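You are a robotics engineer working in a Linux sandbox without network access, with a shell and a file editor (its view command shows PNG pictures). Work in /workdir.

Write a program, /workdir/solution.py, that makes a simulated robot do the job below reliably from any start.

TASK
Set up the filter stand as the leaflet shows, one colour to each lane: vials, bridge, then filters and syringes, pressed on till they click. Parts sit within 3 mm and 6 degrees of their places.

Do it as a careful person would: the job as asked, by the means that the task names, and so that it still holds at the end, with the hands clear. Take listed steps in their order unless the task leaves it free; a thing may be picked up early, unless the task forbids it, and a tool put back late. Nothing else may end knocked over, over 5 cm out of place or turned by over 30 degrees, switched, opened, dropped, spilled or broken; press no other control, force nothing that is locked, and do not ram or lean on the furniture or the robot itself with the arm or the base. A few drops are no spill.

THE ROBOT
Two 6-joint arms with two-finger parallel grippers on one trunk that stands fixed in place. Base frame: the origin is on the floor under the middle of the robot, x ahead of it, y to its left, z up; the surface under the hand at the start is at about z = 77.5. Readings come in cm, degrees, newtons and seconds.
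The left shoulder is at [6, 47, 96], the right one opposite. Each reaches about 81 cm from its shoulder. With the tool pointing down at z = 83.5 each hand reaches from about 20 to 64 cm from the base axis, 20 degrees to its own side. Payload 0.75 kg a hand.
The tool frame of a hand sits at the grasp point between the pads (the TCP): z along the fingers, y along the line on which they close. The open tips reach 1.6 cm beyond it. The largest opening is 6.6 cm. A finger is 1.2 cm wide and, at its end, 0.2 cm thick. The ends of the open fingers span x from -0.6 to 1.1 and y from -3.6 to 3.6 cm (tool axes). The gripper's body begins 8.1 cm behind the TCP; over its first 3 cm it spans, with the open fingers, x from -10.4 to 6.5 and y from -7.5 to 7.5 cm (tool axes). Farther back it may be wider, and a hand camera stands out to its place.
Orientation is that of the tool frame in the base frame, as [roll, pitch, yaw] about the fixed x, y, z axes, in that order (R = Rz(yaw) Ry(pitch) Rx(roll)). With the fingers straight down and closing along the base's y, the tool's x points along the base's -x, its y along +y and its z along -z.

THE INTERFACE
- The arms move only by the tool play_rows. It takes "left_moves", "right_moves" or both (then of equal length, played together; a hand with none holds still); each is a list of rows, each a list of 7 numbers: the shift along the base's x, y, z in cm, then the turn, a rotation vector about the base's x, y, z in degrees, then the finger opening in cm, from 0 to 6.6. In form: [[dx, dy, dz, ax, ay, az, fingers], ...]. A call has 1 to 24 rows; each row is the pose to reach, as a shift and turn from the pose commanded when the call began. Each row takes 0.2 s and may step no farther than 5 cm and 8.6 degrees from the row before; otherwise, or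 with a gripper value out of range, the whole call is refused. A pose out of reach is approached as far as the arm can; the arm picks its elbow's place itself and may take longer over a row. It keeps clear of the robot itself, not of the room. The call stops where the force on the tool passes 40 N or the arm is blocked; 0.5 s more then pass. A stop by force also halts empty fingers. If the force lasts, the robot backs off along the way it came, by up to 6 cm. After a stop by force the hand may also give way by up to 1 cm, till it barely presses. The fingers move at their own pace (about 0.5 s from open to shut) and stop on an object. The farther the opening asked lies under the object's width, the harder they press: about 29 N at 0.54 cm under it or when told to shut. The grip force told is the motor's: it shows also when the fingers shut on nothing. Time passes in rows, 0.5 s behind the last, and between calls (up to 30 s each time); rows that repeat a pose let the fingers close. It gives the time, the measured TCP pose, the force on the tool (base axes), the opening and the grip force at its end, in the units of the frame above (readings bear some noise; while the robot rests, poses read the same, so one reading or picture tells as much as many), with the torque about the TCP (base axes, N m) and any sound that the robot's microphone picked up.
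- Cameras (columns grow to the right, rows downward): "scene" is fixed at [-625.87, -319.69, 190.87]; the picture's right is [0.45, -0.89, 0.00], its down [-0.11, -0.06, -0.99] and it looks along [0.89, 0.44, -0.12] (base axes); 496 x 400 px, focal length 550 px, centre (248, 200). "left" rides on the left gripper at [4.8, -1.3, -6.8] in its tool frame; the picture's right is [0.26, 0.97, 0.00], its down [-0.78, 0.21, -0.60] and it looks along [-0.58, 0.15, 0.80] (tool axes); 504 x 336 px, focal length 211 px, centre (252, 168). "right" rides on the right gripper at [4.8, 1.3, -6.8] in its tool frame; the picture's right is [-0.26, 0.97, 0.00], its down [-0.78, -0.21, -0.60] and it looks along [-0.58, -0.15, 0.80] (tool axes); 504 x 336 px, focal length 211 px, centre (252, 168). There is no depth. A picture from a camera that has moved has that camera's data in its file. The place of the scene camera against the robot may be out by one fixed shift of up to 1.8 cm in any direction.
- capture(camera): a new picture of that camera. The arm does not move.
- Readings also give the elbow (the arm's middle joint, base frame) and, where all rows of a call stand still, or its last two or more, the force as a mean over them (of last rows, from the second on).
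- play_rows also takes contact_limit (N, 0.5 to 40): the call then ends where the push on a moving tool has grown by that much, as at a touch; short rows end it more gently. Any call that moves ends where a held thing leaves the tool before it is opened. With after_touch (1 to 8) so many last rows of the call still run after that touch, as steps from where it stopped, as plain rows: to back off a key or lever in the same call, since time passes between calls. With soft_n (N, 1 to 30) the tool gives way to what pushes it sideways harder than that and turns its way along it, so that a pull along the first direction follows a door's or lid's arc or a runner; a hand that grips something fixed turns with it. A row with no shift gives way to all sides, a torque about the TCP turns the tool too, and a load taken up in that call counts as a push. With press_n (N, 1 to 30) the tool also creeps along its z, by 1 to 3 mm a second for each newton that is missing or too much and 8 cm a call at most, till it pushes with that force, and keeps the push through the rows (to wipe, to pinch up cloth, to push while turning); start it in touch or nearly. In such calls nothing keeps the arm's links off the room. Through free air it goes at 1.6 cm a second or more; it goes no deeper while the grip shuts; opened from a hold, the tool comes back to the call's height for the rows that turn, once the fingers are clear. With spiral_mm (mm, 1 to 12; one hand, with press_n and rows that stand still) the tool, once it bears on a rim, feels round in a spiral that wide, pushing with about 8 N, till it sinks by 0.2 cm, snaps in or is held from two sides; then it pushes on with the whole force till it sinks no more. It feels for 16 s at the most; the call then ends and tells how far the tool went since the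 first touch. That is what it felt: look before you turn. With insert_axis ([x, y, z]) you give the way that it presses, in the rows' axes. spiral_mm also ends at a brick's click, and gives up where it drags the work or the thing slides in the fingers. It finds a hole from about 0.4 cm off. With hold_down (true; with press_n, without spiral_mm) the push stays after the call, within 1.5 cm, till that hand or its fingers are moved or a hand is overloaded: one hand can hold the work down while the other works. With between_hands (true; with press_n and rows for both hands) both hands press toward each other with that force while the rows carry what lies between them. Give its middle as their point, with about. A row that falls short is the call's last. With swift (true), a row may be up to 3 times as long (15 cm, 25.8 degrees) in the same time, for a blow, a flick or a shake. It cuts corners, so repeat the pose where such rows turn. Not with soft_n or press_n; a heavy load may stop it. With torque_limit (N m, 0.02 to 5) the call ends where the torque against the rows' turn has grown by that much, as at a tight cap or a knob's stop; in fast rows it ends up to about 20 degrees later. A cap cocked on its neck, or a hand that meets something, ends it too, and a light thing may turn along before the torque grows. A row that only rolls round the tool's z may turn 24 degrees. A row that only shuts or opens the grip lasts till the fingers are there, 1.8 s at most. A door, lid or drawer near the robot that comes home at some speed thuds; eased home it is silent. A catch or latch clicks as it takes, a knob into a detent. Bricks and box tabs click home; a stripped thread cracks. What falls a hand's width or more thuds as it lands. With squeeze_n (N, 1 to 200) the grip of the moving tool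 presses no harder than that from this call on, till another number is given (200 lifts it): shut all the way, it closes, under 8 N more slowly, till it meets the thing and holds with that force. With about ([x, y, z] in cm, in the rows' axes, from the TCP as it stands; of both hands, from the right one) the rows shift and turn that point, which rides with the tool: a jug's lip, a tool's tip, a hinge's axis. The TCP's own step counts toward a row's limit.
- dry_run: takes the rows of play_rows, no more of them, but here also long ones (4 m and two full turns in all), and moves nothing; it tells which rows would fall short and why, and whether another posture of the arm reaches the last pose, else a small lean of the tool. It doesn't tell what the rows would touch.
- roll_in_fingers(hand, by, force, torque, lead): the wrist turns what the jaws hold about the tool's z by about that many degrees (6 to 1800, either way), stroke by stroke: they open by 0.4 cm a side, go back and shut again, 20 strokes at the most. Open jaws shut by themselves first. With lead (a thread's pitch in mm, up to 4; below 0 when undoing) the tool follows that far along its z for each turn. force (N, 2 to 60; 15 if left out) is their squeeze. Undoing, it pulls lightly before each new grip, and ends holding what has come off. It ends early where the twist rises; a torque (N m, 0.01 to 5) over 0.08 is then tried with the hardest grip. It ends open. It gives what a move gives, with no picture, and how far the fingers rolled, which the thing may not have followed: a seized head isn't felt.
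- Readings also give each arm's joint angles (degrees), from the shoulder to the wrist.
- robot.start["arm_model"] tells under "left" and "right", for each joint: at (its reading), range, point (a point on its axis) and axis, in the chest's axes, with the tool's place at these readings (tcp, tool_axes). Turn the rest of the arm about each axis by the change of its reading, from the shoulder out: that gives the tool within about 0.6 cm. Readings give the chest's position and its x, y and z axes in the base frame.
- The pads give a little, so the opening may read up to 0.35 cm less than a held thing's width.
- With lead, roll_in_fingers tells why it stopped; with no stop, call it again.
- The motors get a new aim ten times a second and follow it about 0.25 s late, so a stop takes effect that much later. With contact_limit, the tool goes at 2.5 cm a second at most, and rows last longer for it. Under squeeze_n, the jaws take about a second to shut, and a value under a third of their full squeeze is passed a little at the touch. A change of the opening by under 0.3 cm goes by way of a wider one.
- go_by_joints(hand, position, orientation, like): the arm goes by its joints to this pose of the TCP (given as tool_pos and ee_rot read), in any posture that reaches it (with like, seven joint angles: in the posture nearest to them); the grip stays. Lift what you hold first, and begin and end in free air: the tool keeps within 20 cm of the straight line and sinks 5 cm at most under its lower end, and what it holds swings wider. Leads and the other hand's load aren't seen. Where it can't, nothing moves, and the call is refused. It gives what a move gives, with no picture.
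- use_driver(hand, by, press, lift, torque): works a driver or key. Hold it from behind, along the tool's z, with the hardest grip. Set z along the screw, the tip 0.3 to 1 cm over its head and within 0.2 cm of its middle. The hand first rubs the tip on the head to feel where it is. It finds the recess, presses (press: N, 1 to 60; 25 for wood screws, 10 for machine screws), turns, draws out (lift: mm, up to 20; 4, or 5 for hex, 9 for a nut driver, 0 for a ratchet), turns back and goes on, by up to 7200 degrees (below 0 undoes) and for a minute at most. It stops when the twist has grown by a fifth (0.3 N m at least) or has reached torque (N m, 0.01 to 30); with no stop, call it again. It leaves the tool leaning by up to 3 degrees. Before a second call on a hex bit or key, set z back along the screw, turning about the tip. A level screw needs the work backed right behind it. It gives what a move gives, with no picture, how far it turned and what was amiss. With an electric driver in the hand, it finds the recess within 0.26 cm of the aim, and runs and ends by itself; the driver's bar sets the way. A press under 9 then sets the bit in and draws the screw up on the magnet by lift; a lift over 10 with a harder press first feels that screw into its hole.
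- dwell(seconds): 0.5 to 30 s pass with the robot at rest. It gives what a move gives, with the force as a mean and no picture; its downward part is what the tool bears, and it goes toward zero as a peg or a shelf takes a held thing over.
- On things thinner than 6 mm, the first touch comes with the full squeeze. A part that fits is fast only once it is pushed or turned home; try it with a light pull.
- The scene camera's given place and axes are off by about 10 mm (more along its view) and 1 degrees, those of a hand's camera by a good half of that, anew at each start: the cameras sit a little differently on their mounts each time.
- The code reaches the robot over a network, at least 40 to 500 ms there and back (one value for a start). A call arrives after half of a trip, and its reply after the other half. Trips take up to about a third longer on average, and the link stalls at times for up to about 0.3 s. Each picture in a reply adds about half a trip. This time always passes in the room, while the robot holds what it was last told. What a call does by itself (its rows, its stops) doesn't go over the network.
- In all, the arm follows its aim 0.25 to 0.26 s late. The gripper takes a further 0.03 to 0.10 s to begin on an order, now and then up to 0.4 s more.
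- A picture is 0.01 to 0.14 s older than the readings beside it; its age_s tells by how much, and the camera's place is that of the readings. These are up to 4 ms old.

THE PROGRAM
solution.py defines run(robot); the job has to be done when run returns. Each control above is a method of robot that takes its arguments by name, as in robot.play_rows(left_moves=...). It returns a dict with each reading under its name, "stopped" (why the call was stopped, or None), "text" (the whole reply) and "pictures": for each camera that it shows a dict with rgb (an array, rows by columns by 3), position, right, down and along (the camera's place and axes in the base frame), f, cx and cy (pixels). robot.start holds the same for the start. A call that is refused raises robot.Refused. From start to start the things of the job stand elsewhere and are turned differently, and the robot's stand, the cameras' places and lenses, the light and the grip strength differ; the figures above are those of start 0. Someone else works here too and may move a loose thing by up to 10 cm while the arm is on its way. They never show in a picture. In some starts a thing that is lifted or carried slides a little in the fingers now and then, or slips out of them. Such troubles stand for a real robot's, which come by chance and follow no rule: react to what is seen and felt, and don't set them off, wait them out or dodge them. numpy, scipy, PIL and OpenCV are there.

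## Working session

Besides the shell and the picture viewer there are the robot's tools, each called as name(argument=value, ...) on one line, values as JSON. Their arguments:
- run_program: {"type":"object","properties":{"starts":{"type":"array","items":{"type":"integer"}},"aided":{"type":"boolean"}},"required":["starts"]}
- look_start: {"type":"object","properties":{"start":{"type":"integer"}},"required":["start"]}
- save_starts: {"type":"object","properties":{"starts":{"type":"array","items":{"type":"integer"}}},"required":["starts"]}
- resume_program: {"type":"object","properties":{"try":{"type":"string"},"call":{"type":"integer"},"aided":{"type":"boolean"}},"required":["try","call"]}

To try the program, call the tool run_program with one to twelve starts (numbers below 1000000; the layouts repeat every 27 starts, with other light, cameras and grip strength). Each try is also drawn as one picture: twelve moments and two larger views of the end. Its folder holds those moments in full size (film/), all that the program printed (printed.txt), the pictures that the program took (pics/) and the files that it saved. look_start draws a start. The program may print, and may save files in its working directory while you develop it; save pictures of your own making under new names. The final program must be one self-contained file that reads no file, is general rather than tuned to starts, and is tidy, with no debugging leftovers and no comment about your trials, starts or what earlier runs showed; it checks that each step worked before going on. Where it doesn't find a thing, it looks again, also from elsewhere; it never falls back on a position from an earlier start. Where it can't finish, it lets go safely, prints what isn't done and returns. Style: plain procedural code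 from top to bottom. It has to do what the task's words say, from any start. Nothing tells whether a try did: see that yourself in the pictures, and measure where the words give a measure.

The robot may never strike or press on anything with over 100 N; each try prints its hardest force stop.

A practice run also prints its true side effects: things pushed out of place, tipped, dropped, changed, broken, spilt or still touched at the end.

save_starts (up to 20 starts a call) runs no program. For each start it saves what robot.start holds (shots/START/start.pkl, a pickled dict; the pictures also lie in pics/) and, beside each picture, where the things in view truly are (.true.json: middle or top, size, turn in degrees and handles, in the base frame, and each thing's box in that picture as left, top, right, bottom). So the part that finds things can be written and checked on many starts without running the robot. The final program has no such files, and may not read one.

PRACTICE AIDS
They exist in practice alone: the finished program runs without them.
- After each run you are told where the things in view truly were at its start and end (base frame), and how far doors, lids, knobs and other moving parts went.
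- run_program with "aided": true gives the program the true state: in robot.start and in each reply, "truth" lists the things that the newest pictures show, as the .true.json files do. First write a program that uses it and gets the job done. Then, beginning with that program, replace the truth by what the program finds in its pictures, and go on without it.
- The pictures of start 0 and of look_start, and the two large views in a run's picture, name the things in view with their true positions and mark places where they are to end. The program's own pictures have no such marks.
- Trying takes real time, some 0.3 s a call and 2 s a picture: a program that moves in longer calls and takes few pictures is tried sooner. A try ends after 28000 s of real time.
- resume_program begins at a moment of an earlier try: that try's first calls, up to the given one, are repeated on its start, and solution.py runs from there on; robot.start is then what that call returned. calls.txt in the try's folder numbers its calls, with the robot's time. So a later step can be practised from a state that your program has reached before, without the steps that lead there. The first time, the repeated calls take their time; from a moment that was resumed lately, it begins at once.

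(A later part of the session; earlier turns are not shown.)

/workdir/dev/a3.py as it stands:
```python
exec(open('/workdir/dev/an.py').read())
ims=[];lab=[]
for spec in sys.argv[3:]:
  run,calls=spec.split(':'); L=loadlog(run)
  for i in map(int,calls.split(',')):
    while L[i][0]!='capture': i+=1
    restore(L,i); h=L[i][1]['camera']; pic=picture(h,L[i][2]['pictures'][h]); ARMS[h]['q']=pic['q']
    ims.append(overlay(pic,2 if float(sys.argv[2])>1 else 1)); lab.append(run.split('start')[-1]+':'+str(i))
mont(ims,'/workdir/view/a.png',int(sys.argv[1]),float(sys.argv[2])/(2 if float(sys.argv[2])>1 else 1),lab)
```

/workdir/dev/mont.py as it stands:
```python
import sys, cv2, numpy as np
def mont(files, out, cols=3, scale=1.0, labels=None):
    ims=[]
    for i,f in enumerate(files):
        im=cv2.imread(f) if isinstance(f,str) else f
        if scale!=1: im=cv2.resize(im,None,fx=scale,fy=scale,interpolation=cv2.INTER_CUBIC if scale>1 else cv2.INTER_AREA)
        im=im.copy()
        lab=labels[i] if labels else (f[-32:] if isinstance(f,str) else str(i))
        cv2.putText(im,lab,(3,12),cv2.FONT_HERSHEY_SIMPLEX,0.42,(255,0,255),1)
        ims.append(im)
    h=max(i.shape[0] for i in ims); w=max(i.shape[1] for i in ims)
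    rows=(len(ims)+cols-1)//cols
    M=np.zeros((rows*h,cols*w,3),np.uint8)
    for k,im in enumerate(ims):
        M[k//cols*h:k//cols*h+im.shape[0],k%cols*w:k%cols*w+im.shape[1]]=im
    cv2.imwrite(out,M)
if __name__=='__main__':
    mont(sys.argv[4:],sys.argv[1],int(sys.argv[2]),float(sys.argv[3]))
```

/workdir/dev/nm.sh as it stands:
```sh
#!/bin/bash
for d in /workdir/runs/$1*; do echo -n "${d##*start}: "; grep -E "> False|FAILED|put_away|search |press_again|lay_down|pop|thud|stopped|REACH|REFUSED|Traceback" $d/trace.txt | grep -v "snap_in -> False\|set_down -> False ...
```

run_program(starts=[379,380,381,383,384,385,386,387,388,389,390,391])

```text
start 379: the program ran to its end; ended at 731 s after 441 calls; force stops 0; side effects: none; picture: runs/067_start379/film.png
truly, at the start (base frame, cm): filter stand middle [52.9, -1.4, 82.5], turned -89.0 degrees; port bridge middle [40.9, -3.4, 79.3], turned 91.0 degrees; collecting vial middle [65.3, -8.8, 80.3], turned 138.0 degrees; collecting vial middle [37.9, 39.5, 80.3], turned 170.0 degrees; collecting vial middle [63.8, 10.1, 80.3], turned -159.0 degrees; collecting vial middle [34.5, 2.4, 80.3], turned 142.0 degrees; disc filter middle [42.2, -28.1, 79.9], turned -109.0 degrees; sample syringe middle [53.7, -37.3, 84.4], turned -117.0 degrees; disc filter middle [38.9, -38.0, 79.9], turned -109.0 degrees; sample syringe middle [56.1, -32.6, 84.4], turned -117.0 degrees; disc filter middle [43.8, -23.2, 79.9], turned -109.0 degrees; sample syringe middle [60.8, -23.4, 84.4], turned -117.0 degrees; disc filter middle [40.5, -33.0, 79.9], turned -109.0 degrees; sample syringe middle [58.5, -28.0, 84.4], turned -117.0 degrees; filter block middle [41.4, -30.6, 78.5], turned -109.0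 degrees; vial tray middle [49.0, 27.0, 78.1], turned -90.0 degrees
truly, at the end (base frame, cm): filter stand middle [52.9, -1.4, 82.5], turned -89.0 degrees; port bridge middle [52.8, -1.4, 86.4], turned -89.0 degrees; collecting vial middle [52.8, 1.1, 81.0], turned 8.0 degrees; collecting vial middle [52.9, -3.9, 81.0], turned -115.0 degrees; collecting vial middle [53.0, -8.9, 81.0], turned 170.0 degrees; disc filter middle [52.7, 6.1, 88.9], turned 7.0 degrees; sample syringe middle [52.7, 6.1, 95.7], turned -57.0 degrees; disc filter middle [52.8, 1.1, 88.9], turned 23.0 degrees; sample syringe middle [52.8, 1.1, 95.7], turned -49.0 degrees; disc filter middle [52.9, -3.9, 88.9], turned 7.0 degrees; sample syringe middle [52.9, -3.9, 95.7], turned -170.0 degrees; disc filter middle [53.0, -8.9, 88.9], turned -9.0 degrees; sample syringe middle [53.0, -8.9, 95.7], turned -122.0 degrees; filter block middle [41.3, -30.6, 78.5], turned -109.0 degrees; vial tray middle [49.0, 27.0, 78.1], turned -90.0 degrees
The filter stand is set up.
calls 442 cpu 52 heard ['snap', 'snap', 'snap', 'snap', 'snap, pop', 'snap', 'snap', 'snap', 'snap']

start 380: the program ran to its end; ended at 700 s after 404 calls; force stops 0; side effects: none; picture: runs/067_start380/film.png
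truly, at the start (base frame, cm): filter stand middle [57.7, 2.1, 82.5], turned -68.0 degrees; port bridge middle [34.5, 16.3, 79.3], turned 90.0 degrees; collecting vial middle [45.2, 12.2, 80.3], turned 6.0 degrees; collecting vial middle [65.5, 31.7, 80.3], turned 91.0 degrees; collecting vial middle [64.9, 19.7, 80.3], turned 113.0 degrees; disc filter middle [41.0, -26.7, 79.9], turned -108.0 degrees; sample syringe middle [59.4, -36.5, 84.4], turned -73.0 degrees; disc filter middle [37.7, -36.5, 79.9], turned -108.0 degrees; sample syringe middle [57.9, -31.5, 84.4], turned -73.0 degrees; disc filter middle [42.6, -21.7, 79.9], turned -108.0 degrees; sample syringe middle [54.9, -21.6, 84.4], turned -73.0 degrees; disc filter middle [39.4, -31.6, 79.9], turned -108.0 degrees; sample syringe middle [56.4, -26.5, 84.4], turned -73.0 degrees; filter block middle [40.2, -29.1, 78.5], turned -108.0 degrees; syringe block middle [57.2, -29.0, 79.9], turned -73.0 degrees; vial tray middle [49.0, 27.0, 78.1], turned -90.0 degrees
truly, at the end (base frame, cm): filter stand middle [57.7, 2.1, 82.5], turned -68.0 degrees; port bridge middle [57.7, 2.1, 86.4], turned -68.0 degrees; collecting vial middle [54.9, 9.1, 81.0], turned -19.0 degrees; collecting vial middle [56.8, 4.4, 81.0], turned 101.0 degrees; collecting vial middle [58.6, -0.2, 81.0], turned 26.0 degrees; collecting vial middle [60.6, -4.9, 81.0], turned 152.0 degrees; disc filter middle [54.9, 9.1, 88.9], turned -28.0 degrees; sample syringe middle [54.9, 9.1, 95.7], turned -25.0 degrees; disc filter middle [56.7, 4.4, 88.9], turned 171.0 degrees; sample syringe middle [56.7, 4.4, 95.7], turned -41.0 degrees; disc filter middle [58.6, -0.2, 88.9], turned -13.0 degrees; sample syringe middle [58.6, -0.2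, 95.7], turned 31.0 degrees; disc filter middle [60.5, -4.8, 88.9], turned -4.0 degrees; sample syringe middle [60.5, -4.8, 95.7], turned 46.0 degrees; filter block middle [40.1, -29.2, 78.5], turned -108.0 degrees; vial tray middle [49.0, 27.0, 78.1], turned -90.0 degrees
The filter stand is set up.
calls 405 cpu 52 heard ['snap', 'snap', 'snap', 'snap', 'snap', 'snap', 'snap', 'snap']

start 381: the program ran to its end; ended at 607 s after 398 calls; force stops 0; side effects: none; picture: runs/067_start381/film.png
truly, at the start (base frame, cm): filter stand middle [45.8, 24.5, 82.5], turned -111.0 degrees; port bridge middle [29.1, 36.9, 79.3], turned 105.0 degrees; collecting vial middle [45.0, 63.2, 80.3], turned -80.0 degrees; collecting vial middle [60.3, 33.6, 80.3], turned -176.0 degrees; collecting vial middle [45.7, 43.4, 80.3], turned 140.0 degrees; collecting vial middle [63.3, 17.4, 80.3], turned 72.0 degrees; sample syringe middle [51.9, -7.2, 84.4], turned -108.0 degrees; sample syringe middle [55.1, 2.7, 84.4], turned -108.0 degrees; sample syringe middle [53.5, -2.2, 84.4], turned -108.0 degrees; monitor middle [49.6, -41.8, 95.5], turned -102.0 degrees; vial tray middle [44.0, 52.0, 78.1], turned -90.0 degrees
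truly, at the end (base frame, cm): filter stand middle [45.7, 24.5, 82.5], turned -111.0 degrees; port bridge middle [45.7, 24.5, 86.4], turned -111.0 degrees; collecting vial middle [43.0, 17.5, 81.0], turned -26.0 degrees; disc filter middle [48.3, 31.5, 88.9], turned 14.0 degrees; sample syringe middle [48.3, 31.5, 95.7], turned -174.0 degrees; disc filter middle [46.6, 26.8, 88.9], turned -177.0 degrees; sample syringe middle [46.6, 26.8, 95.7], turned 177.0 degrees; disc filter middle [44.8, 22.1, 88.9], turned 54.0 degrees; sample syringe middle [44.8, 22.1, 95.7], turned -151.0 degrees; disc filter middle [43.1, 17.5, 88.9], turned 6.0 degrees; sample syringe middle [43.1, 17.5, 95.7], turned 5.0 degrees; monitor middle [49.6, -41.8, 95.5], turned -102.0 degrees; filter block middle [35.4, -4.1, 78.5], turned -63.0 degrees; vial tray middle [44.0, 52.0, 78.1], turned -90.0 degrees
The filter stand is set up.
calls 399 cpu 34 heard ['snap', 'snap', 'snap', 'snap', 'snap', 'snap', 'snap', 'snap']

start 383: the program ran to its end; ended at 728 s after 430 calls; force stops 0; side effects: none; picture: runs/067_start383/film.png
truly, at the start (base frame, cm): filter stand middle [45.5, -2.0, 82.5], turned -97.0 degrees; port bridge middle [32.3, -7.4, 79.3], turned -90.0 degrees; collecting vial middle [52.8, 30.3, 80.3], turned -63.0 degrees; collecting vial middle [34.7, 14.3, 80.3], turned -115.0 degrees; disc filter middle [37.8, -32.5, 79.9], turned -127.0 degrees; disc filter middle [31.6, -40.9, 79.9], turned -127.0 degrees; sample syringe middle [52.9, -40.7, 84.4], turned -97.0 degrees; disc filter middle [40.9, -28.4, 79.9], turned -127.0 degrees; sample syringe middle [54.3, -30.4, 84.4], turned -97.0 degrees; disc filter middle [34.7, -36.7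, 79.9], turned -127.0 degrees; sample syringe middle [53.6, -35.5, 84.4], turned -97.0 degrees; vial tray middle [44.0, 22.0, 78.1], turned -90.0 degrees; filter block middle [36.2, -34.6, 78.5], turned -127.0 degrees; syringe block middle [53.3, -38.1, 79.9], turned -97.0 degrees; filter leaflet middle [76.2, 5.6, 90.8], turned -83.0 degrees
truly, at the end (base frame, cm): filter stand middle [45.5, -2.0, 82.5], turned -97.0 degrees; port bridge middle [45.4, -2.1, 86.4], turned -97.0 degrees; collecting vial middle [46.3, 5.5, 81.0], turned -140.0 degrees; collecting vial middle [45.8, 0.5, 81.0], turned -4.0 degrees; collecting vial middle [45.2, -4.5, 81.0], turned 83.0 degrees; collecting vial middle [44.6, -9.4, 81.0], turned -102.0 degrees; sample syringe middle [46.3, 5.4, 95.7], turned -64.0 degrees; sample syringe middle [45.7, 0.4, 95.7], turned -70.0 degrees; disc filter middle [45.1, -4.5, 88.9], turned 12.0 degrees; sample syringe middle [45.1, -4.5, 95.7], turned 89.0 degrees; disc filter middle [44.5, -9.5, 88.9], turned 12.0 degrees; sample syringe middle [44.5, -9.5, 95.7], turned 116.0 degrees; filter block middle [36.2, -34.6, 78.5], turned -127.0 degrees; syringe block middle [53.3, -38.1, 79.9], turned -97.0 degrees
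The filter stand is set up.
calls 431 cpu 47 heard ['snap', 'snap', 'snap', 'snap', 'snap', 'snap, pop', 'snap', 'snap', 'snap']

start 384: the program ran to its end; ended at 917 s after 494 calls; force stops 0; side effects: none; picture: runs/067_start384/film.png
truly, at the start (base frame, cm): filter stand middle [58.2, 19.0, 82.5], turned -111.0 degrees; port bridge middle [43.0, 16.8, 79.3], turned -94.0 degrees; collecting vial middle [60.8, 53.2, 80.7], turned -40.0 degrees; collecting vial middle [33.0, 16.4, 80.3], turned -30.0 degrees; collecting vial middle [30.5, 46.9, 80.3], turned 57.0 degrees; collecting vial middle [41.8, 45.9, 80.3], turned 58.0 degrees; disc filter middle [36.2, -7.2, 79.9], turned -71.0 degrees; disc filter middle [39.6, -17.0, 79.9], turned -71.0 degrees; disc filter middle [34.6, -2.3, 79.9], turned -71.0 degrees; disc filter middle [37.9, -12.1, 79.9], turned -71.0 degrees; monitor middle [54.8, -46.8, 95.5], turned -103.0 degrees; filter block middle [37.1, -9.7, 78.5], turned -71.0 degrees
truly, at the end (base frame, cm): filter stand middle [58.2, 19.0, 82.5], turned -111.0 degrees; port bridge middle [58.2, 19.0, 86.4], turned -111.0 degrees; disc filter middle [60.9, 26.0, 88.9], turned 21.0 degrees; sample syringe middle [60.9, 26.0, 95.7], turned -57.0 degrees; disc filter middle [59.1, 21.4, 88.9], turned -107.0 degrees; sample syringe middle [59.1, 21.4, 95.7], turned -66.0 degrees; disc filter middle [57.3, 16.7, 88.9], turned -28.0 degrees; sample syringe middle [57.3, 16.7, 95.7], turned -49.0 degrees; disc filter middle [55.5, 12.0, 88.9], turned -75.0 degrees; sample syringe middle [55.5, 12.0, 95.7], turned 23.0 degrees; monitor middle [54.8, -46.8, 95.5], turned -103.0 degrees; filter block middle [37.1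, -9.7, 78.5], turned -72.0 degrees
The filter stand is set up.
calls 495 cpu 47 heard ['snap', 'snap', 'snap', 'snap', 'snap', 'snap', 'snap', 'snap']

start 385: the program ran to its end; ended at 813 s after 412 calls; force stops 0; side effects: none; picture: runs/067_start385/film.png
truly, at the start (base frame, cm): filter stand middle [55.0, 3.0, 82.5], turned 128.0 degrees; port bridge middle [39.7, -0.5, 79.3], turned -90.0 degrees; collecting vial middle [57.9, 30.6, 80.7], turned -50.0 degrees; collecting vial middle [32.6, 13.0, 80.3], turned -165.0 degrees; collecting vial middle [31.7, 21.6, 80.3], turned -139.0 degrees; collecting vial middle [40.1, 32.7, 80.3], turned 46.0 degrees; disc filter middle [39.3, -27.7, 79.9], turned -72.0 degrees; sample syringe middle [71.7, -35.6, 84.4], turned -64.0 degrees; disc filter middle [42.5, -37.6, 79.9], turned -72.0 degrees; sample syringe middle [69.4, -30.9, 84.4], turned -64.0 degrees; disc filter middle [37.7, -22.8, 79.9], turned -72.0 degrees; sample syringe middle [65.0, -21.5, 84.4], turned -64.0 degrees; disc filter middle [40.9, -32.7, 79.9], turned -72.0 degrees; sample syringe middle [67.2, -26.2, 84.4], turned -64.0 degrees; filter block middle [40.1, -30.2, 78.5], turned -72.0 degrees; vial tray middle [54.3, 27.6, 78.1], turned -109.0 degrees
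truly, at the end (base frame, cm): filter stand middle [55.0, 3.0, 82.5], turned 128.0 degrees; port bridge middle [54.9, 2.9, 86.4], turned 128.0 degrees; collecting vial middle [59.6, -3.0, 81.0], turned -6.0 degrees; collecting vial middle [56.5, 1.0, 81.0], turned -33.0 degrees; collecting vial middle [53.5, 5.0, 81.0], turned -6.0 degrees; collecting vial middle [50.3, 8.9, 81.0], turned 136.0 degrees; disc filter middle [59.5, -3.0, 88.9], turned -173.0 degrees; sample syringe middle [59.5, -3.0, 95.7], turned 20.0 degrees; disc filter middle [56.5, 1.0, 88.9], turned 75.0 degrees; sample syringe middle [56.5, 1.0, 95.7], turned 19.0 degrees; disc filter middle [53.4, 4.9, 88.9], turned -172.0 degrees; sample syringe middle [53.4, 4.9, 95.7], turned 4.0 degrees; disc filter middle [50.3, 8.9, 88.9], turned 91.0 degrees; sample syringe middle [50.3, 8.9, 95.7], turned -28.0 degrees; filter block middle [40.0, -30.3, 78.5], turned -72.0 degrees
The filter stand is set up.
calls 413 cpu 41 heard ['snap', 'snap', 'snap', 'snap', 'snap', 'snap', 'snap', 'snap']

start 386: the program ran to its end; ended at 801 s after 417 calls; force stops 0; side effects: none; picture: runs/067_start386/film.png
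truly, at the start (base frame, cm): filter stand middle [50.7, -8.7, 82.5], turned -94.0 degrees; port bridge middle [28.9, -12.5, 79.3], turned 108.0 degrees; disc filter middle [42.4, -38.5, 79.9], turned -101.0 degrees; sample syringe middle [61.3, -47.6, 84.4], turned -74.0 degrees; disc filter middle [40.4, -48.7, 79.9], turned -101.0 degrees; sample syringe middle [59.8, -42.6, 84.4], turned -74.0 degrees; disc filter middle [43.5, -33.4, 79.9], turned -101.0 degrees; sample syringe middle [56.9, -32.6, 84.4], turned -74.0 degrees; disc filter middle [41.4, -43.6, 79.9], turned -101.0 degrees; sample syringe middle [58.4, -37.6, 84.4], turned -74.0 degrees; filter block middle [41.9, -41.1, 78.5], turned -101.0 degrees; syringe block middle [59.1, -40.1, 79.9], turned -74.0 degrees; vial tray middle [44.0, 17.0, 78.1], turned -90.0 degrees; monitor middle [49.4, -76.6, 95.5], turned -102.0 degrees
truly, at the end (base frame, cm): filter stand middle [50.7, -8.7, 82.5], turned -94.0 degrees; port bridge middle [50.7, -8.8, 86.4], turned -95.0 degrees; collecting vial middle [51.3, -1.3, 81.0], turned 164.0 degrees; collecting vial middle [50.9, -6.2, 81.0], turned 27.0 degrees; collecting vial middle [50.4, -11.2, 81.0], turned 137.0 degrees; collecting vial middle [50.1, -16.2, 81.0], turned 149.0 degrees; disc filter middle [51.3, -1.3, 88.9], turned 161.0 degrees; sample syringe middle [51.3, -1.3, 95.7], turned 9.0 degrees; disc filter middle [50.9, -6.3, 88.9], turned 7.0 degrees; sample syringe middle [50.9, -6.3, 95.7], turned -13.0 degrees; disc filter middle [50.5, -11.3, 88.9], turned 9.0 degrees; sample syringe middle [50.5, -11.3, 95.7], turned 67.0 degrees; disc filter middle [50.1, -16.3, 88.9], turned -17.0 degrees; sample syringe middle [50.1, -16.3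, 95.7], turned 123.0 degrees; filter block middle [41.9, -41.1, 78.5], turned -101.0 degrees; vial tray middle [44.0, 17.0, 78.1], turned -90.0 degrees
The filter stand is set up.
calls 418 cpu 50 heard ['snap', 'snap', 'snap', 'snap', 'snap', 'snap', 'snap', 'snap']

start 387: the program ran to its end; ended at 690 s after 434 calls; force stops 0; side effects: none; picture: runs/067_start387/film.png
truly, at the start (base frame, cm): filter stand middle [47.9, 22.9, 82.5], turned -91.0 degrees; port bridge middle [31.9, 20.1, 79.3], turned 75.0 degrees; collecting vial middle [67.7, 24.9, 80.3], turned 155.0 degrees; collecting vial middle [57.3, 34.5, 80.3], turned 7.0 degrees; collecting vial middle [32.5, 53.7, 80.3], turned -85.0 degrees; collecting vial middle [33.7, 63.5, 80.3], turned -50.0 degrees; disc filter middle [32.9, -4.2, 79.9], turned -105.0 degrees; sample syringe middle [48.5, -12.2, 84.4], turned -94.0 degrees; disc filter middle [30.2, -14.2, 79.9], turned -105.0 degrees; sample syringe middle [48.9, -7.0, 84.4], turned -94.0 degrees; disc filter middle [34.2, 0.9, 79.9], turned -105.0 degrees; sample syringe middle [49.7, 3.4, 84.4], turned -94.0 degrees; disc filter middle [31.5, -9.2, 79.9], turned -105.0 degrees; sample syringe middle [49.3, -1.8, 84.4], turned -94.0 degrees; filter block middle [32.2, -6.7, 78.5], turned -105.0 degrees; syringe block middle [49.1, -4.4, 79.9], turned -94.0 degrees
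truly, at the end (base frame, cm): filter stand middle [47.9, 22.9, 82.5], turned -91.0 degrees; port bridge middle [47.8, 23.0, 86.4], turned -91.0 degrees; collecting vial middle [47.9, 30.4, 81.0], turned -83.0 degrees; collecting vial middle [47.9, 25.4, 81.0], turned 71.0 degrees; collecting vial middle [47.9, 20.4, 81.0], turned 122.0 degrees; collecting vial middle [47.7, 15.4, 81.0], turned 95.0 degrees; disc filter middle [48.0, 30.5, 88.9], turned -57.0 degrees; sample syringe middle [48.0, 30.5, 95.7], turned -166.0 degrees; disc filter middle [47.9, 25.5, 88.9], turned -89.0 degrees; sample syringe middle [47.9, 25.5, 95.7], turned 170.0 degrees; disc filter middle [47.8, 20.5, 88.9], turned -9.0 degrees; sample syringe middle [47.8, 20.5, 95.7], turned -22.0 degrees; disc filter middle [47.7, 15.5, 88.9], turned -80.0 degrees; sample syringe middle [47.7, 15.5, 95.7], turned 9.0 degrees; monitor middle [49.4, -41.6, 95.5], turned -102.0 degrees; filter block middle [32.2, -6.7, 78.5], turned -105.0 degrees
The filter stand is set up.
calls 435 cpu 43 heard ['snap', 'snap', 'snap', 'snap', 'snap', 'snap', 'snap, pop', 'snap', 'snap, pop', 'snap']

start 388: the program ran to its end; ended at 702 s after 434 calls; force stops 0; side effects: none; picture: runs/067_start388/film.png
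truly, at the start (base frame, cm): filter stand middle [45.9, 26.4, 82.5], turned -93.0 degrees; port bridge middle [32.2, 15.9, 79.3], turned 92.0 degrees; collecting vial middle [29.0, 54.8, 80.3], turned 176.0 degrees; collecting vial middle [58.3, 29.8, 80.3], turned -114.0 degrees; collecting vial middle [55.6, 44.9, 80.3], turned 108.0 degrees; disc filter middle [41.8, -3.1, 79.9], turned -102.0 degrees; sample syringe middle [55.6, -16.1, 84.4], turned -79.0 degrees; disc filter middle [39.7, -13.3, 79.9], turned -102.0 degrees; sample syringe middle [54.6, -11.0, 84.4], turned -79.0 degrees; disc filter middle [42.9, 2.0, 79.9], turned -102.0 degrees; sample syringe middle [52.7, -0.8, 84.4], turned -79.0 degrees; disc filter middle [40.8, -8.2, 79.9], turned -102.0 degrees; sample syringe middle [53.7, -5.9, 84.4], turned -79.0 degrees; filter block middle [41.3, -5.7, 78.5], turned -102.0 degrees; syringe block middle [54.1, -8.4, 79.9], turned -79.0 degrees; monitor middle [49.4, -41.6, 95.5], turned -102.0 degrees
truly, at the end (base frame, cm): filter stand middle [45.9, 26.4, 82.5], turned -93.0 degrees; port bridge middle [45.8, 26.4, 86.4], turned -93.0 degrees; collecting vial middle [46.0, 28.9, 81.0], turned 30.0 degrees; collecting vial middle [45.8, 23.9, 81.0], turned 44.0 degrees; collecting vial middle [45.5, 18.9, 81.0], turned 88.0 degrees; disc filter middle [46.2, 33.9, 88.9], turned -87.0 degrees; sample syringe middle [46.2, 33.9, 95.7], turned -153.0 degrees; disc filter middle [46.0, 28.9, 88.9], turned -159.0 degrees; sample syringe middle [46.0, 28.9, 95.7], turned -168.0 degrees; disc filter middle [45.7, 23.9, 88.9], turned -94.0 degrees; sample syringe middle [45.7, 23.9, 95.7], turned -120.0 degrees; disc filter middle [45.5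, 18.9, 88.9], turned -87.0 degrees; sample syringe middle [45.5, 18.9, 95.7], turned 1.0 degrees; monitor middle [49.4, -41.6, 95.5], turned -102.0 degrees; vial tray middle [44.0, 52.0, 78.1], turned -90.0 degrees; filter block middle [41.2, -5.6, 78.5], turned -102.0 degrees
The filter stand is set up.
calls 435 cpu 45 heard ['snap', 'snap', 'snap', 'snap', 'snap', 'snap', 'snap, pop', 'snap', 'snap, pop', 'snap']

start 389: the program ran to its end; ended at 660 s after 407 calls; force stops 1, the hardest at 40 N; side effects: none; picture: runs/067_start389/film.png
truly, at the start (base frame, cm): filter stand middle [55.3, -6.9, 82.5], turned -10.0 degrees; port bridge middle [31.9, -11.6, 79.3], turned 71.0 degrees; collecting vial middle [50.8, 7.7, 80.3], turned -132.0 degrees; collecting vial middle [61.2, 29.7, 80.3], turned -40.0 degrees; collecting vial middle [36.3, 18.7, 80.3], turned 20.0 degrees; collecting vial middle [45.2, 10.7, 80.3], turned -150.0 degrees; disc filter middle [46.0, -27.1, 79.9], turned -89.0 degrees; sample syringe middle [60.3, -38.2, 84.4], turned -110.0 degrees; disc filter middle [46.1, -37.5, 79.9], turned -89.0 degrees; sample syringe middle [62.0, -33.3, 84.4], turned -110.0 degrees; disc filter middle [45.9, -21.9, 79.9], turned -89.0 degrees; sample syringe middle [65.5, -23.5, 84.4], turned -110.0 degrees; disc filter middle [46.1, -32.3, 79.9], turned -89.0 degrees; sample syringe middle [63.8, -28.4, 84.4], turned -110.0 degrees; filter block middle [46.0, -29.7, 78.5], turned -89.0 degrees; vial tray middle [49.0, 27.0, 78.1], turned -90.0 degrees
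truly, at the end (base frame, cm): filter stand middle [55.3, -6.9, 82.5], turned -10.0 degrees; port bridge middle [55.3, -6.9, 86.4], turned -10.0 degrees; collecting vial middle [47.9, -5.6, 81.0], turned -36.0 degrees; collecting vial middle [52.8, -6.5, 81.0], turned -23.0 degrees; collecting vial middle [57.8, -7.3, 81.0], turned 6.0 degrees; collecting vial middle [62.6, -8.3, 81.0], turned 179.0 degrees; disc filter middle [47.9, -5.6, 88.9], turned 176.0 degrees; sample syringe middle [47.9, -5.6, 95.7], turned -33.0 degrees; disc filter middle [52.8, -6.5, 88.9], turned -7.0 degrees; sample syringe middle [52.8, -6.5, 95.7], turned -68.0 degrees; disc filter middle [57.7, -7.3, 88.9], turned 177.0 degrees; sample syringe middle [57.7, -7.3, 95.7], turned -28.0 degrees; disc filter middle [62.6, -8.2, 88.9], turned -8.0 degrees; sample syringe middle [62.6, -8.2, 95.7], turned -1.0 degrees; filter block middle [46.0, -29.7, 78.5], turned -89.0 degrees; vial tray middle [49.0, 27.0, 78.1], turned -90.0 degrees
The filter stand is set up.
calls 408 cpu 46 heard ['snap', 'snap', 'snap', 'snap', 'snap', 'snap', 'snap', 'snap']

start 390: the program ran to its end; ended at 1057 s after 496 calls; force stops 0; side effects: none; picture: runs/067_start390/film.png
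truly, at the start (base frame, cm): filter stand middle [56.0, 2.8, 82.5], turned -94.0 degrees; port bridge middle [39.1, -3.7, 79.3], turned -100.0 degrees; collecting vial middle [61.8, 28.7, 80.3], turned 125.0 degrees; collecting vial middle [48.4, 31.3, 80.7], turned -156.0 degrees; collecting vial middle [34.6, 25.0, 80.3], turned 12.0 degrees; collecting vial middle [30.2, 19.1, 80.3], turned 151.0 degrees; disc filter middle [50.1, -26.4, 79.9], turned -89.0 degrees; sample syringe middle [68.9, -34.6, 84.4], turned -54.0 degrees; disc filter middle [50.3, -36.8, 79.9], turned -89.0 degrees; sample syringe middle [65.8, -30.4, 84.4], turned -54.0 degrees; disc filter middle [50.0, -21.2, 79.9], turned -89.0 degrees; sample syringe middle [59.6, -22.1, 84.4], turned -54.0 degrees; disc filter middle [50.2, -31.6, 79.9], turned -89.0 degrees; sample syringe middle [62.7, -26.2, 84.4], turned -54.0 degrees; vial tray middle [49.4, 26.5, 78.1], turned -95.0 degrees; filter block middle [50.2, -29.0, 78.5], turned -89.0 degrees
truly, at the end (base frame, cm): filter stand middle [56.0, 2.8, 82.5], turned -94.0 degrees; port bridge middle [56.0, 2.8, 86.4], turned -94.0 degrees; collecting vial middle [56.2, 5.3, 81.0], turned 44.0 degrees; collecting vial middle [55.8, 0.3, 81.0], turned 121.0 degrees; collecting vial middle [55.4, -4.7, 81.0], turned 161.0 degrees; disc filter middle [56.5, 10.2, 88.9], turned -11.0 degrees; sample syringe middle [56.5, 10.2, 95.7], turned -68.0 degrees; disc filter middle [56.1, 5.3, 88.9], turned 20.0 degrees; sample syringe middle [56.1, 5.3, 95.7], turned -47.0 degrees; disc filter middle [55.8, 0.3, 88.9], turned -4.0 degrees; sample syringe middle [55.8, 0.3, 95.7], turned -8.0 degrees; disc filter middle [55.4, -4.7, 88.9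], turned -2.0 degrees; sample syringe middle [55.4, -4.7, 95.7], turned 32.0 degrees; vial tray middle [49.4, 26.5, 78.1], turned -95.0 degrees; filter block middle [50.2, -28.9, 78.5], turned -89.0 degrees
The filter stand is set up.
calls 497 cpu 118 heard ['snap', 'snap', 'snap', 'snap', 'snap', 'pop', 'snap', 'snap, pop', 'snap', 'snap', 'snap']

start 391: the program ran to its end; ended at 818 s after 426 calls; force stops 0; side effects: none; picture: runs/067_start391/film.png
truly, at the start (base frame, cm): filter stand middle [51.4, 1.8, 82.5], turned 97.0 degrees; port bridge middle [38.2, -12.5, 79.3], turned 79.0 degrees; collecting vial middle [39.7, 12.9, 80.3], turned -41.0 degrees; collecting vial middle [49.6, 31.4, 80.3], turned 148.0 degrees; collecting vial middle [54.8, 18.6, 80.3], turned 82.0 degrees; collecting vial middle [63.2, 33.4, 80.7], turned 64.0 degrees; disc filter middle [49.1, -24.6, 79.9], turned -95.0 degrees; sample syringe middle [61.1, -31.5, 84.4], turned -120.0 degrees; disc filter middle [48.3, -34.9, 79.9], turned -95.0 degrees; sample syringe middle [63.8, -27.0, 84.4], turned -120.0 degrees; disc filter middle [49.6, -19.4, 79.9], turned -95.0 degrees; sample syringe middle [69.0, -18.0, 84.4], turned -120.0 degrees; disc filter middle [48.7, -29.8, 79.9], turned -95.0 degrees; sample syringe middle [66.4, -22.5, 84.4], turned -120.0 degrees; filter block middle [48.9, -27.2, 78.5], turned -95.0 degrees; syringe block middle [65.1, -24.8, 79.9], turned -120.0 degrees
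truly, at the end (base frame, cm): filter stand middle [51.4, 1.8, 82.5], turned 97.0 degrees; port bridge middle [51.5, 1.8, 86.4], turned 97.0 degrees; collecting vial middle [52.4, -5.6, 81.0], turned -5.0 degrees; collecting vial middle [51.8, -0.7, 81.0], turned -112.0 degrees; disc filter middle [52.4, -5.6, 88.9], turned 6.0 degrees; sample syringe middle [52.4, -5.6, 95.7], turned -92.0 degrees; disc filter middle [51.8, -0.7, 88.9], turned 23.0 degrees; sample syringe middle [51.8, -0.7, 95.7], turned -84.0 degrees; disc filter middle [51.2, 4.3, 88.9], turned -156.0 degrees; sample syringe middle [51.2, 4.3, 95.7], turned -83.0 degrees; disc filter middle [50.5, 9.2, 88.9], turned 9.0 degrees; sample syringe middle [50.5, 9.2, 95.7], turned -59.0 degrees; filter block middle [48.9, -27.2, 78.5], turned -95.0 degrees
The filter stand is set up.
calls 427 cpu 43 heard ['snap', 'snap', 'snap', 'snap', 'snap', 'snap', 'snap', 'snap']
```

```bash
cd /workdir; dev/nm.sh 067; grep -n "!!" runs/067_start389/trace.txt
```

```text
379: 337  snap, pop |340 press_again red filter|
380: 
381: 
383: 301 lower right green syringe 1.27 -> False|360  snap, pop |363 press_again blue filter|
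384: 321 fit_part right blue syringe -> False|321 put_away right blue syringe|
385: 155 take -> False|
386: 
387: 375  snap, pop |378 press_again yellow filter|417  snap, pop |420 press_again red filter|
388: 352  snap, pop |355 press_again yellow filter|419  snap, pop |422 press_again red filter|
389: 271 !! play_rows stopped in row 2 (right hand): the force on|273 take -> False|
390: 151 !! play_rows stopped in row 7 (left hand): the held thin|151 fit_part left bridge -> False|151 put_away left bridge|153 search bridge|169 search -> True|350  pop |352 press_again yellow filter|388  snap, pop |391 press_again green filter|
391: 
94:200    !! play_rows None snap 
112:231    !! play_rows None snap 
130:257    !! play_rows None snap 
142:271    !! play_rows stopped in row 2 (right hand): the force on the tool passed its limit at 40 N (the readings are from after the stop); the commanded pose is now the measured one None 
157:299    !! play_rows None snap 
175:326    !! play_rows None snap 
193:349    !! play_rows None snap 
211:374    !! play_rows None snap 
230:403    !! play_rows None snap 
```

```bash
cd /workdir && sed -n 128,160p runs/067_start389/trace.txt | cut -c1-200; cat dev/an.py; python3 dev/an.py 389 262-280
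```

```text
251   snap_in right green filter 0.75
251    lower right green filter 1.35
257    !! play_rows None snap 
257    lower -> True
257   snap_in -> True
259  fit_part -> True
259  look right green filter -> s b bv yf gf gs
260 deliver -> None
260 deliver blue filter
260   plan right blue filter at [ 46.04 -32.6   78.48] tilt 36 az -44
260  take right blue filter
261   look right blue filter -> bf rs fb sb
263   look right blue filter -> bf rs fb sb
265   look right blue filter -> bf rs fb
271    !! play_rows stopped in row 2 (right hand): the force on the tool passed its limit at 40 N (the readings are from after the stop); the commanded pose is now the measured one None 
273  take -> False
273 deliver -> None
273 deliver blue filter
273   plan right blue filter at [ 46.04 -32.6   78.47] tilt 45 az -52
273  take right blue filter
275   look right blue filter -> bf bs fb sb
277   look right blue filter -> bf fb sb
279   look right blue filter -> bf fb
285  take -> True
285  fit_part right blue filter
287   look right stand -> b bv yf gf bf
290   look right blue filter -> b gf bf
291   snap_in right blue filter 0.75
291    lower right blue filter 1.35
299    !! play_rows None snap 
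299    lower -> True
299   snap_in -> True
301  fit_part -> True
exec(open('/workdir/dev/lib.py').read())
def restore(L,i):
    begin(L[0][2])
    for j in range(i,-1,-1):
        if 'belief' in L[j][2]:
            T,A,C=L[j][2]['belief'][:3]
            for n,(on,pose) in T.items(): THINGS[n].update(on=on,pose=pose)
            for h in A: ARMS[h].update(pickle.loads(pickle.dumps(A[h])))
            COV[:]=C; return j
def tr(r,name):
    k=THINGS[name]['kind']; p=r['state'][name][0] if name in r.get('state',{}) else where(name)[0]
    c=[x for x in r.get('truth',[]) if TN.get(x['name'])==k]
    return min(c,key=lambda x:norm(p-np.r_[x['centre'][:2],x['foot_top_z'][0]])) if c else None
if __name__=='__main__' and len(sys.argv)>2 and sys.argv[0].endswith('an.py'):
    L=loadlog(sys.argv[1])
    for span_ in sys.argv[2:]:
      a,b=map(int,span_.split('-')); lastq={}
      for i in range(a,b+1):
        n,kw,r=L[i]; restore(L,i)
        if n=='capture': print(i,'capture'); continue
        h='left' if 'left_moves' in kw or kw.get('hand')=='left' else 'right'
        q=joints(h,*read_pose(r,h)); s='%d %s %2d dq %s F %s op %.2f'%(i,h[0],len(kw.get(h+'_moves',[])),q-lastq.get(h,q),np.round(r[h+'_wrist_force']),r[h+'_opening']); lastq[h]=q
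        for name,p in r['state'].items():
            if THINGS[seat(name)[0]]['pose'] is None: continue
            g=seat_pose(seat(name)); s+=' | est %s tilt %.1f'%(p[0]-g[0],np.degrees(np.arccos(min(1,p[1][2,2]))))
            x=tr(r,name); st=[y for y in r.get('truth',[]) if y['name']=='filter stand']; st=st or [y for y in alltruth(L[:i]) if y['name']=='filter stand'][-1:]
            if x and st:
                c=THINGS[name]['colour']; gx=np.array(st[0]['centre'][:2])+rz(bearing(where('stand')[1][:,0]))[:2,0]*(LANES[c] if c is not None else 0)
                z0={'vial':.65,'bridge':7.1,'filter':9.95,'syringe':12.08}[THINGS[name]['kind']]+TABLE
                s+=' true %s t%s'%(np.r_[x['centre'][:2]-gx,x['foot_top_z'][0]-z0],x['tilt'])
        print(s.replace('[ ','[').replace('  ',' ').replace('  ',' '),r.get('heard') or '')
def commands(L):
    cmd={h:read_pose(L[0][2],h) for h in ARMS}; out={}
    for i,(n,kw,r) in enumerate(L):
        if n=='go_by_joints': cmd[kw['hand']]=(np.array(kw['position']),Rot.from_euler('xyz',kw['orientation'],degrees=True).as_matrix())
        if n=='play_rows':
            for h in ARMS:
                if h+'_moves' in kw:
                    w=np.array(kw[h+'_moves'][-1]); cmd[h]=(cmd[h][0]+w[:3],turn(w[3:6])@cmd[h][1]); out[i]=(h,joints(h,*cmd[h]),joints(h,*read_pose(r,h)),len(kw[h+'_moves']))
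    return out
def scatter(x,y,c=None,label='',xl=None,yl=None,w=400,hh=300):
    im=np.full((hh,w,3),255,np.uint8); xl=xl or (min(x),max(x)); yl=yl or (min(y),max(y))
    X=lambda a,b:(int(35+(a-xl[0])/(xl[1]-xl[0])*(w-45)),int(hh-20-(b-yl[0])/(yl[1]-yl[0])*(hh-40)))
    for lim,ax in((xl,0),(yl,1)):
        st=min([s for s in(.01,.02,.05,.1,.2,.5,1,2,5,10,20,50) if (lim[1]-lim[0])/s<9])
        for v in np.arange(np.ceil(lim[0]/st)*st,lim[1],st):
            a,b=(X(v,yl[0]),X(v,yl[1])) if ax==0 else (X(xl[0],v),X(xl[1],v)); cv2.line(im,a,b,(150,)*3 if abs(v)<1e-9 else (225,)*3); cv2.putText(im,'%g'%round(v,3),(a[0]-10,a[1]+14) if ax==0 else (2,a[1]+4),0,.35,(0,0,0))
    c=np.zeros(len(x)) if c is None else np.array(c,float); C=cv2.applyColorMap((255*(c-c.min())/(np.ptp(c)+1e-9)).astype(np.uint8),cv2.COLORMAP_JET)[:,0]
    for a,b,k in zip(x,y,C): cv2.circle(im,X(a,b),2,k.tolist(),-1)
    cv2.putText(im,label,(40,14),0,.45,(0,0,0)); return imTraceback (most recent call last):
  File "/workdir/dev/an.py", line 15, in <module>
    L=loadlog(sys.argv[1])
  File "<string>", line 8, in loadlog
IndexError: list index out of range
```

```bash
cd /workdir && cat dev/lib.py | head -30; python3 dev/an.py 067_start389 262-285; python3 dev/a3.py 3 1 067_start389:261,263,265,275,277,279
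```

```text
import sys,glob,pickle,time,os
import numpy as np
sys.path.insert(0,'/workdir/dev')
from mont import mont
for f in sorted(glob.glob('/workdir/src/*.py')): exec(compile(open(f).read(),f,'exec'))
np.set_printoptions(precision=2, suppress=True, linewidth=220)
TN={'filter stand':'stand','port bridge':'bridge','collecting vial':'vial','disc filter':'filter','sample syringe':'syringe','filter block':'filter block','syringe block':'syringe block'}
def loadlog(pre): return pickle.load(open(sorted(glob.glob('/workdir/runs/'+pre+'*'))[0]+'/log.pkl','rb'))
def alltruth(L):
    T={}
    for n,kw,r in L:
        for x in r.get('truth',[]): T[x['name'],round(x['centre'][0]/1.5),round(x['centre'][1]/1.5)]=x
    return list(T.values())
def overlay(pic,s=2,names=None):
    im=cv2.resize(cv2.cvtColor((255*(pic['img'].clip(0,255)/255.)**.8).astype(np.uint8),cv2.COLOR_RGB2BGR),None,fx=s,fy=s,interpolation=cv2.INTER_CUBIC)
    items=[(finger_outline(pic.get('op',ARMS[pic['hand']]['opening'])),invert(ARMS[pic['hand']]['camera']))]
    for name in names or [n for n in known() if n!='monitor']:
        rel=relation(pic,name)[0]; items.append((viewer(pic,name)(rel),rel))
    for E,rel in items:
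        for p in project(E[0]@rel[1].T+rel[0],pic['lens']):
            if np.abs(p).max()<2000: cv2.circle(im,(int((p[0]+.5)*s),int((p[1]+.5)*s)),1 if s>1 else 0,(255,0,255),-1)
    return cv2.rotate(im,cv2.ROTATE_180)
262 capture
263 r 4 dq [0. 0. 0. 0. 0. 0.] F [2. 2. 4.] op 4.29 
264 capture
265 r 10 dq [-3.52 6.91 0.71 -5.72 -6.95 5.32] F [-9. -4. 6.] op 4.29 
266 capture
267 r 3 dq [-0.06 -0.02 -0.38 -0.08 -0.05 0.09] F [-4. -3. 1.] op 4.29 
268 r 3 dq [-0.07 0.28 -0.09 -0.07 -0.03 0.02] F [-3. -2. 6.] op 4.29 
269 r 2 dq [0.05 0.07 -0.05 -0.09 0.1 0.03] F [-6. -4. 9.] op 4.32 
270 r 2 dq [-0.01 -0.01 0.05 -0.07 -0.08 -0.02] F [-3. -1. 10.] op 4.32 
271 r 4 dq [0.07 0.01 -0.07 -0.11 0.26 0.09] F [-1. -2. -2.] op 4.42 
272 r 4 dq [-0.04 -0.05 0.04 0.09 -0.09 -0.01] F [-1. -2. -0.] op 4.29 
273 r 7 dq [3.41 -7.64 -1.33 5.97 6.98 -5.99] F [0. -1. -7.] op 4.29 
274 r 0 dq [0.02 -0.11 -0.08 0.06 0.07 0.03] F [-2. -2. -1.] op 4.29 
275 r 5 dq [7.6 2.91 -5.2 -2.26 15.15 10.96] F [-7. -8. 1.] op 4.29 
276 capture
277 r 4 dq [-3.53 3.8 1.74 -3.01 -5.43 2.54] F [-1. 1. 4.] op 4.29 
278 capture
279 r 9 dq [-3.74 5.91 1.07 -5.16 -6.28 4.74] F [-0. 3. 6.] op 4.29 
280 capture
281 r 2 dq [-0. 0.06 -0.09 0.09 0.09 -0.07] F [-4. -2. 8.] op 4.29 
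282 r 2 dq [0.1 0.16 -0.12 -0.17 0.29 -0.02] F [-8. -6. 8.] op 4.26 
283 r 2 dq [0.03 0.08 -0.06 -0.08 0.07 0.08] F [-9. -5. 11.] op 4.22 
284 r 4 dq [0.01 -0. -0.01 -0.15 -0. 0.08] F [-2. 2. 5.] op 3.14 
285 r 5 dq [-0.05 -3.87 -0.46 2.42 2.13 -4.56] F [-1. -1. -7.] op 3.14 | est [-16.5 -23.92 -6.18] tilt 0.5 
```

```bash
cd /workdir && cat src/d_move.py
```

```text
# ---------------------------------------------------------------- driving the arms

ROBOT = {}
ARMS = {'left': {}, 'right': {}}
SOUNDS, BUMPS = [], []


def read_pose(reply, h):
    axes = Rot.from_euler('xyz', reply[h + '_ee_rot'], degrees=True).as_matrix()
    return np.array(reply[h + '_tool_pos'], float), axes


def note(reply):
    for h, arm in ARMS.items():
        arm.update(q=joints(h, *read_pose(reply, h)), opening=reply[h + '_opening'])
    SOUNDS.extend(re.findall('snap|click|pop|thud', str(reply.get('heard'))))


def jaw(h):
    return true_pose(h, ARMS[h]['q'], ARMS[h]['cal'])


def friction(h, q):
    """How far each joint sags from its command, and the half width of the band in which it sticks."""
    p, R, points, _ = chain(h, q)
    reach = norm((p - 12 * R[:, 2] - points[0])[:2]) - 33
    low = np.array([-.2, -.1 + .02 * reach, 0, -.1, -.15, -.1])
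    high = np.array([.2, 1.4 + .06 * reach, .85, .1, .25, .1])
    return (low + high) / 2, (high - low) / 2


def between(h, a, b, shift, angle):
    """Joint steps from a to b, none of which moves the tool by more than shift or angle."""
    n = max(1, int(np.ceil(abs(b - a).max() / 12)))
    while True:
        path = [a + (b - a) * k / n for k in range(n + 1)]
        poses = [chain(h, q)[:2] for q in path]
        steps = [pose_gap(u, v) for u, v in zip(poses, poses[1:])]
        worst = max(max(norm(step[:3]) / shift, norm(step[3:]) / angle) for step in steps)
        if worst <= 1:
            return path[1:]
        n = max(n + 1, int(n * worst))


def play(h, commands):
    """Plays joint commands as rows. Gives False if the arm was stopped on its way."""
    arm = ARMS[h]
    path = [q for a, b in zip([arm['command']] + commands, commands) for q in between(h, a, b, 4.8, 8.3)]
    for i in range(0, len(path), 24):
        p0, R0 = chain(h, arm['command'])[:2]
        poses = [chain(h, q)[:2] for q in path[i:i + 24]]
        rows = [[float(v) for v in (*(p - p0), *unturn(R @ R0.T), arm['grip'])] for p, R in poses]
        try:
            reply = ROBOT['it'].play_rows(**{h + '_moves': rows})
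        except ROBOT['it'].Refused:
            return False
        note(reply)
        arm['command'] = path[i:i + 24][-1]
        if re.search('force|blocked', reply['stopped'] or ''):
            BUMPS.append(h)
        if reply['stopped'] or 'out of reach' in reply['text'] or norm(read_pose(reply, h)[0] - poses[-1][0]) > 9:
            arm.update(command=arm['q'].copy(), lead=np.zeros(6), exact=False)
            return False
    return True


def follow(h, path):
    """Takes the arm through these joint readings, commanding ahead by sag and friction."""
    arm = ARMS[h]
    commands = []
    for last, q in zip([arm['q']] + path, path):
        arm['lead'] = np.clip(arm['lead'] + (q - last) / .06, -1, 1)
        sag, band = friction(h, q)
        commands.append(q - sag + arm['lead'] * band)
    return play(h, commands + commands[-1:])


def straight(h, start, goal, step):
    """Joint readings along the straight line between two poses of the jaws."""
    gap = pose_gap(start, goal)
    n = int(np.ceil(max(norm(gap[:3]) / step, norm(gap[3:]) / 5, .1)))
    return [aim(h, *nudge(start, gap * k / n), ARMS[h]['cal']) for k in range(1, n + 1)]


def glide(h, goal, step=1.5):
    return follow(h, straight(h, jaw(h), goal, step))


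def synchronise(h):
    """Makes the commanded pose known again, which it isn't at the start or after a stop."""
    arm = ARMS[h]
    q = arm['q'] - friction(h, arm['q'])[0]
    p, R = chain(h, q)[:2]
    try:
        reply = ROBOT['it'].go_by_joints(hand=h, position=p.tolist(), like=np.insert(q, 2, 0).tolist(),
                                         orientation=Rot.from_matrix(R).as_euler('xyz', degrees=True).tolist())
    except ROBOT['it'].Refused:
        return
    note(reply)
    arm.update(command=q, lead=np.zeros(6), exact=not reply['stopped'])


def inch(h, dq, rows=2):
    """A small step of single joints from the last command; the others rest amid their friction."""
    arm = ARMS[h]
    lead = np.where(abs(dq) > .02, np.sign(dq), 0)
    start = arm['command'] + (lead - arm['lead']) * friction(h, arm['q'])[1] * [.8, .85, .58, .8, .8, .8]
    arm['lead'] = lead
    return play(h, [start + dq * k / rows for k in range(1, rows + 1)] + [start + dq])


def levers(h, point):
    """How far a point that rides with the tool goes for a degree of each joint."""
    points, axes = chain(h, ARMS[h]['q'])[2:]
    return np.radians(np.cross(axes, point - points)).T


def centre(h, offset, spot, tolerance):
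    """Brings a point given in the jaw frame over a spot, where the shoulder alone will lower it."""
    for _ in range(5):
        p, R = jaw(h)
        point = p + R @ offset
        J = levers(h, point)
        miss = spot - point
        miss = miss[:2] - J[:2, 1] * miss[2] / J[2, 1]
        if norm(miss) < tolerance:
            return True
        A = J[:2, [0, 2]] - np.outer(J[:2, 1], J[2, [0, 2]]) / J[2, 1]
        dq = np.linalg.solve(A.T @ A + .004 * np.eye(2), A.T @ miss)
        dq = np.clip(dq * (abs(dq) * np.linalg.norm(A, axis=0) > .5 * tolerance), -.5, .5) * [.9, .75]
        if not inch(h, np.array([dq[0], 0, dq[1], 0, 0, 0])):
            break
    return False


def sink(h, depth):
    """Lowers the tool by the shoulder alone, which pushes straight down and not aside."""
    dq = depth / -levers(h, jaw(h)[0])[2, 1]
    return inch(h, np.array([0, dq, 0, 0, 0, 0]), int(np.ceil(depth / .2)))


def swung(h, pose, rise):
    """The pose from which the shoulder alone lowers the jaws by rise to the given one."""
    q = aim(h, *pose, ARMS[h]['cal'])
    return true_pose(h, q - [0, np.degrees(rise / norm((pose[0] - shoulder(h))[:2])), 0, 0, 0, 0], ARMS[h]['cal'])


def set_grip(h, opening):
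    ARMS[h]['grip'] = opening
    inch(h, np.zeros(6), 3)
    if opening > 0 and abs(ARMS[h]['opening'] - opening) > .3:
        inch(h, np.zeros(6), 3)
```

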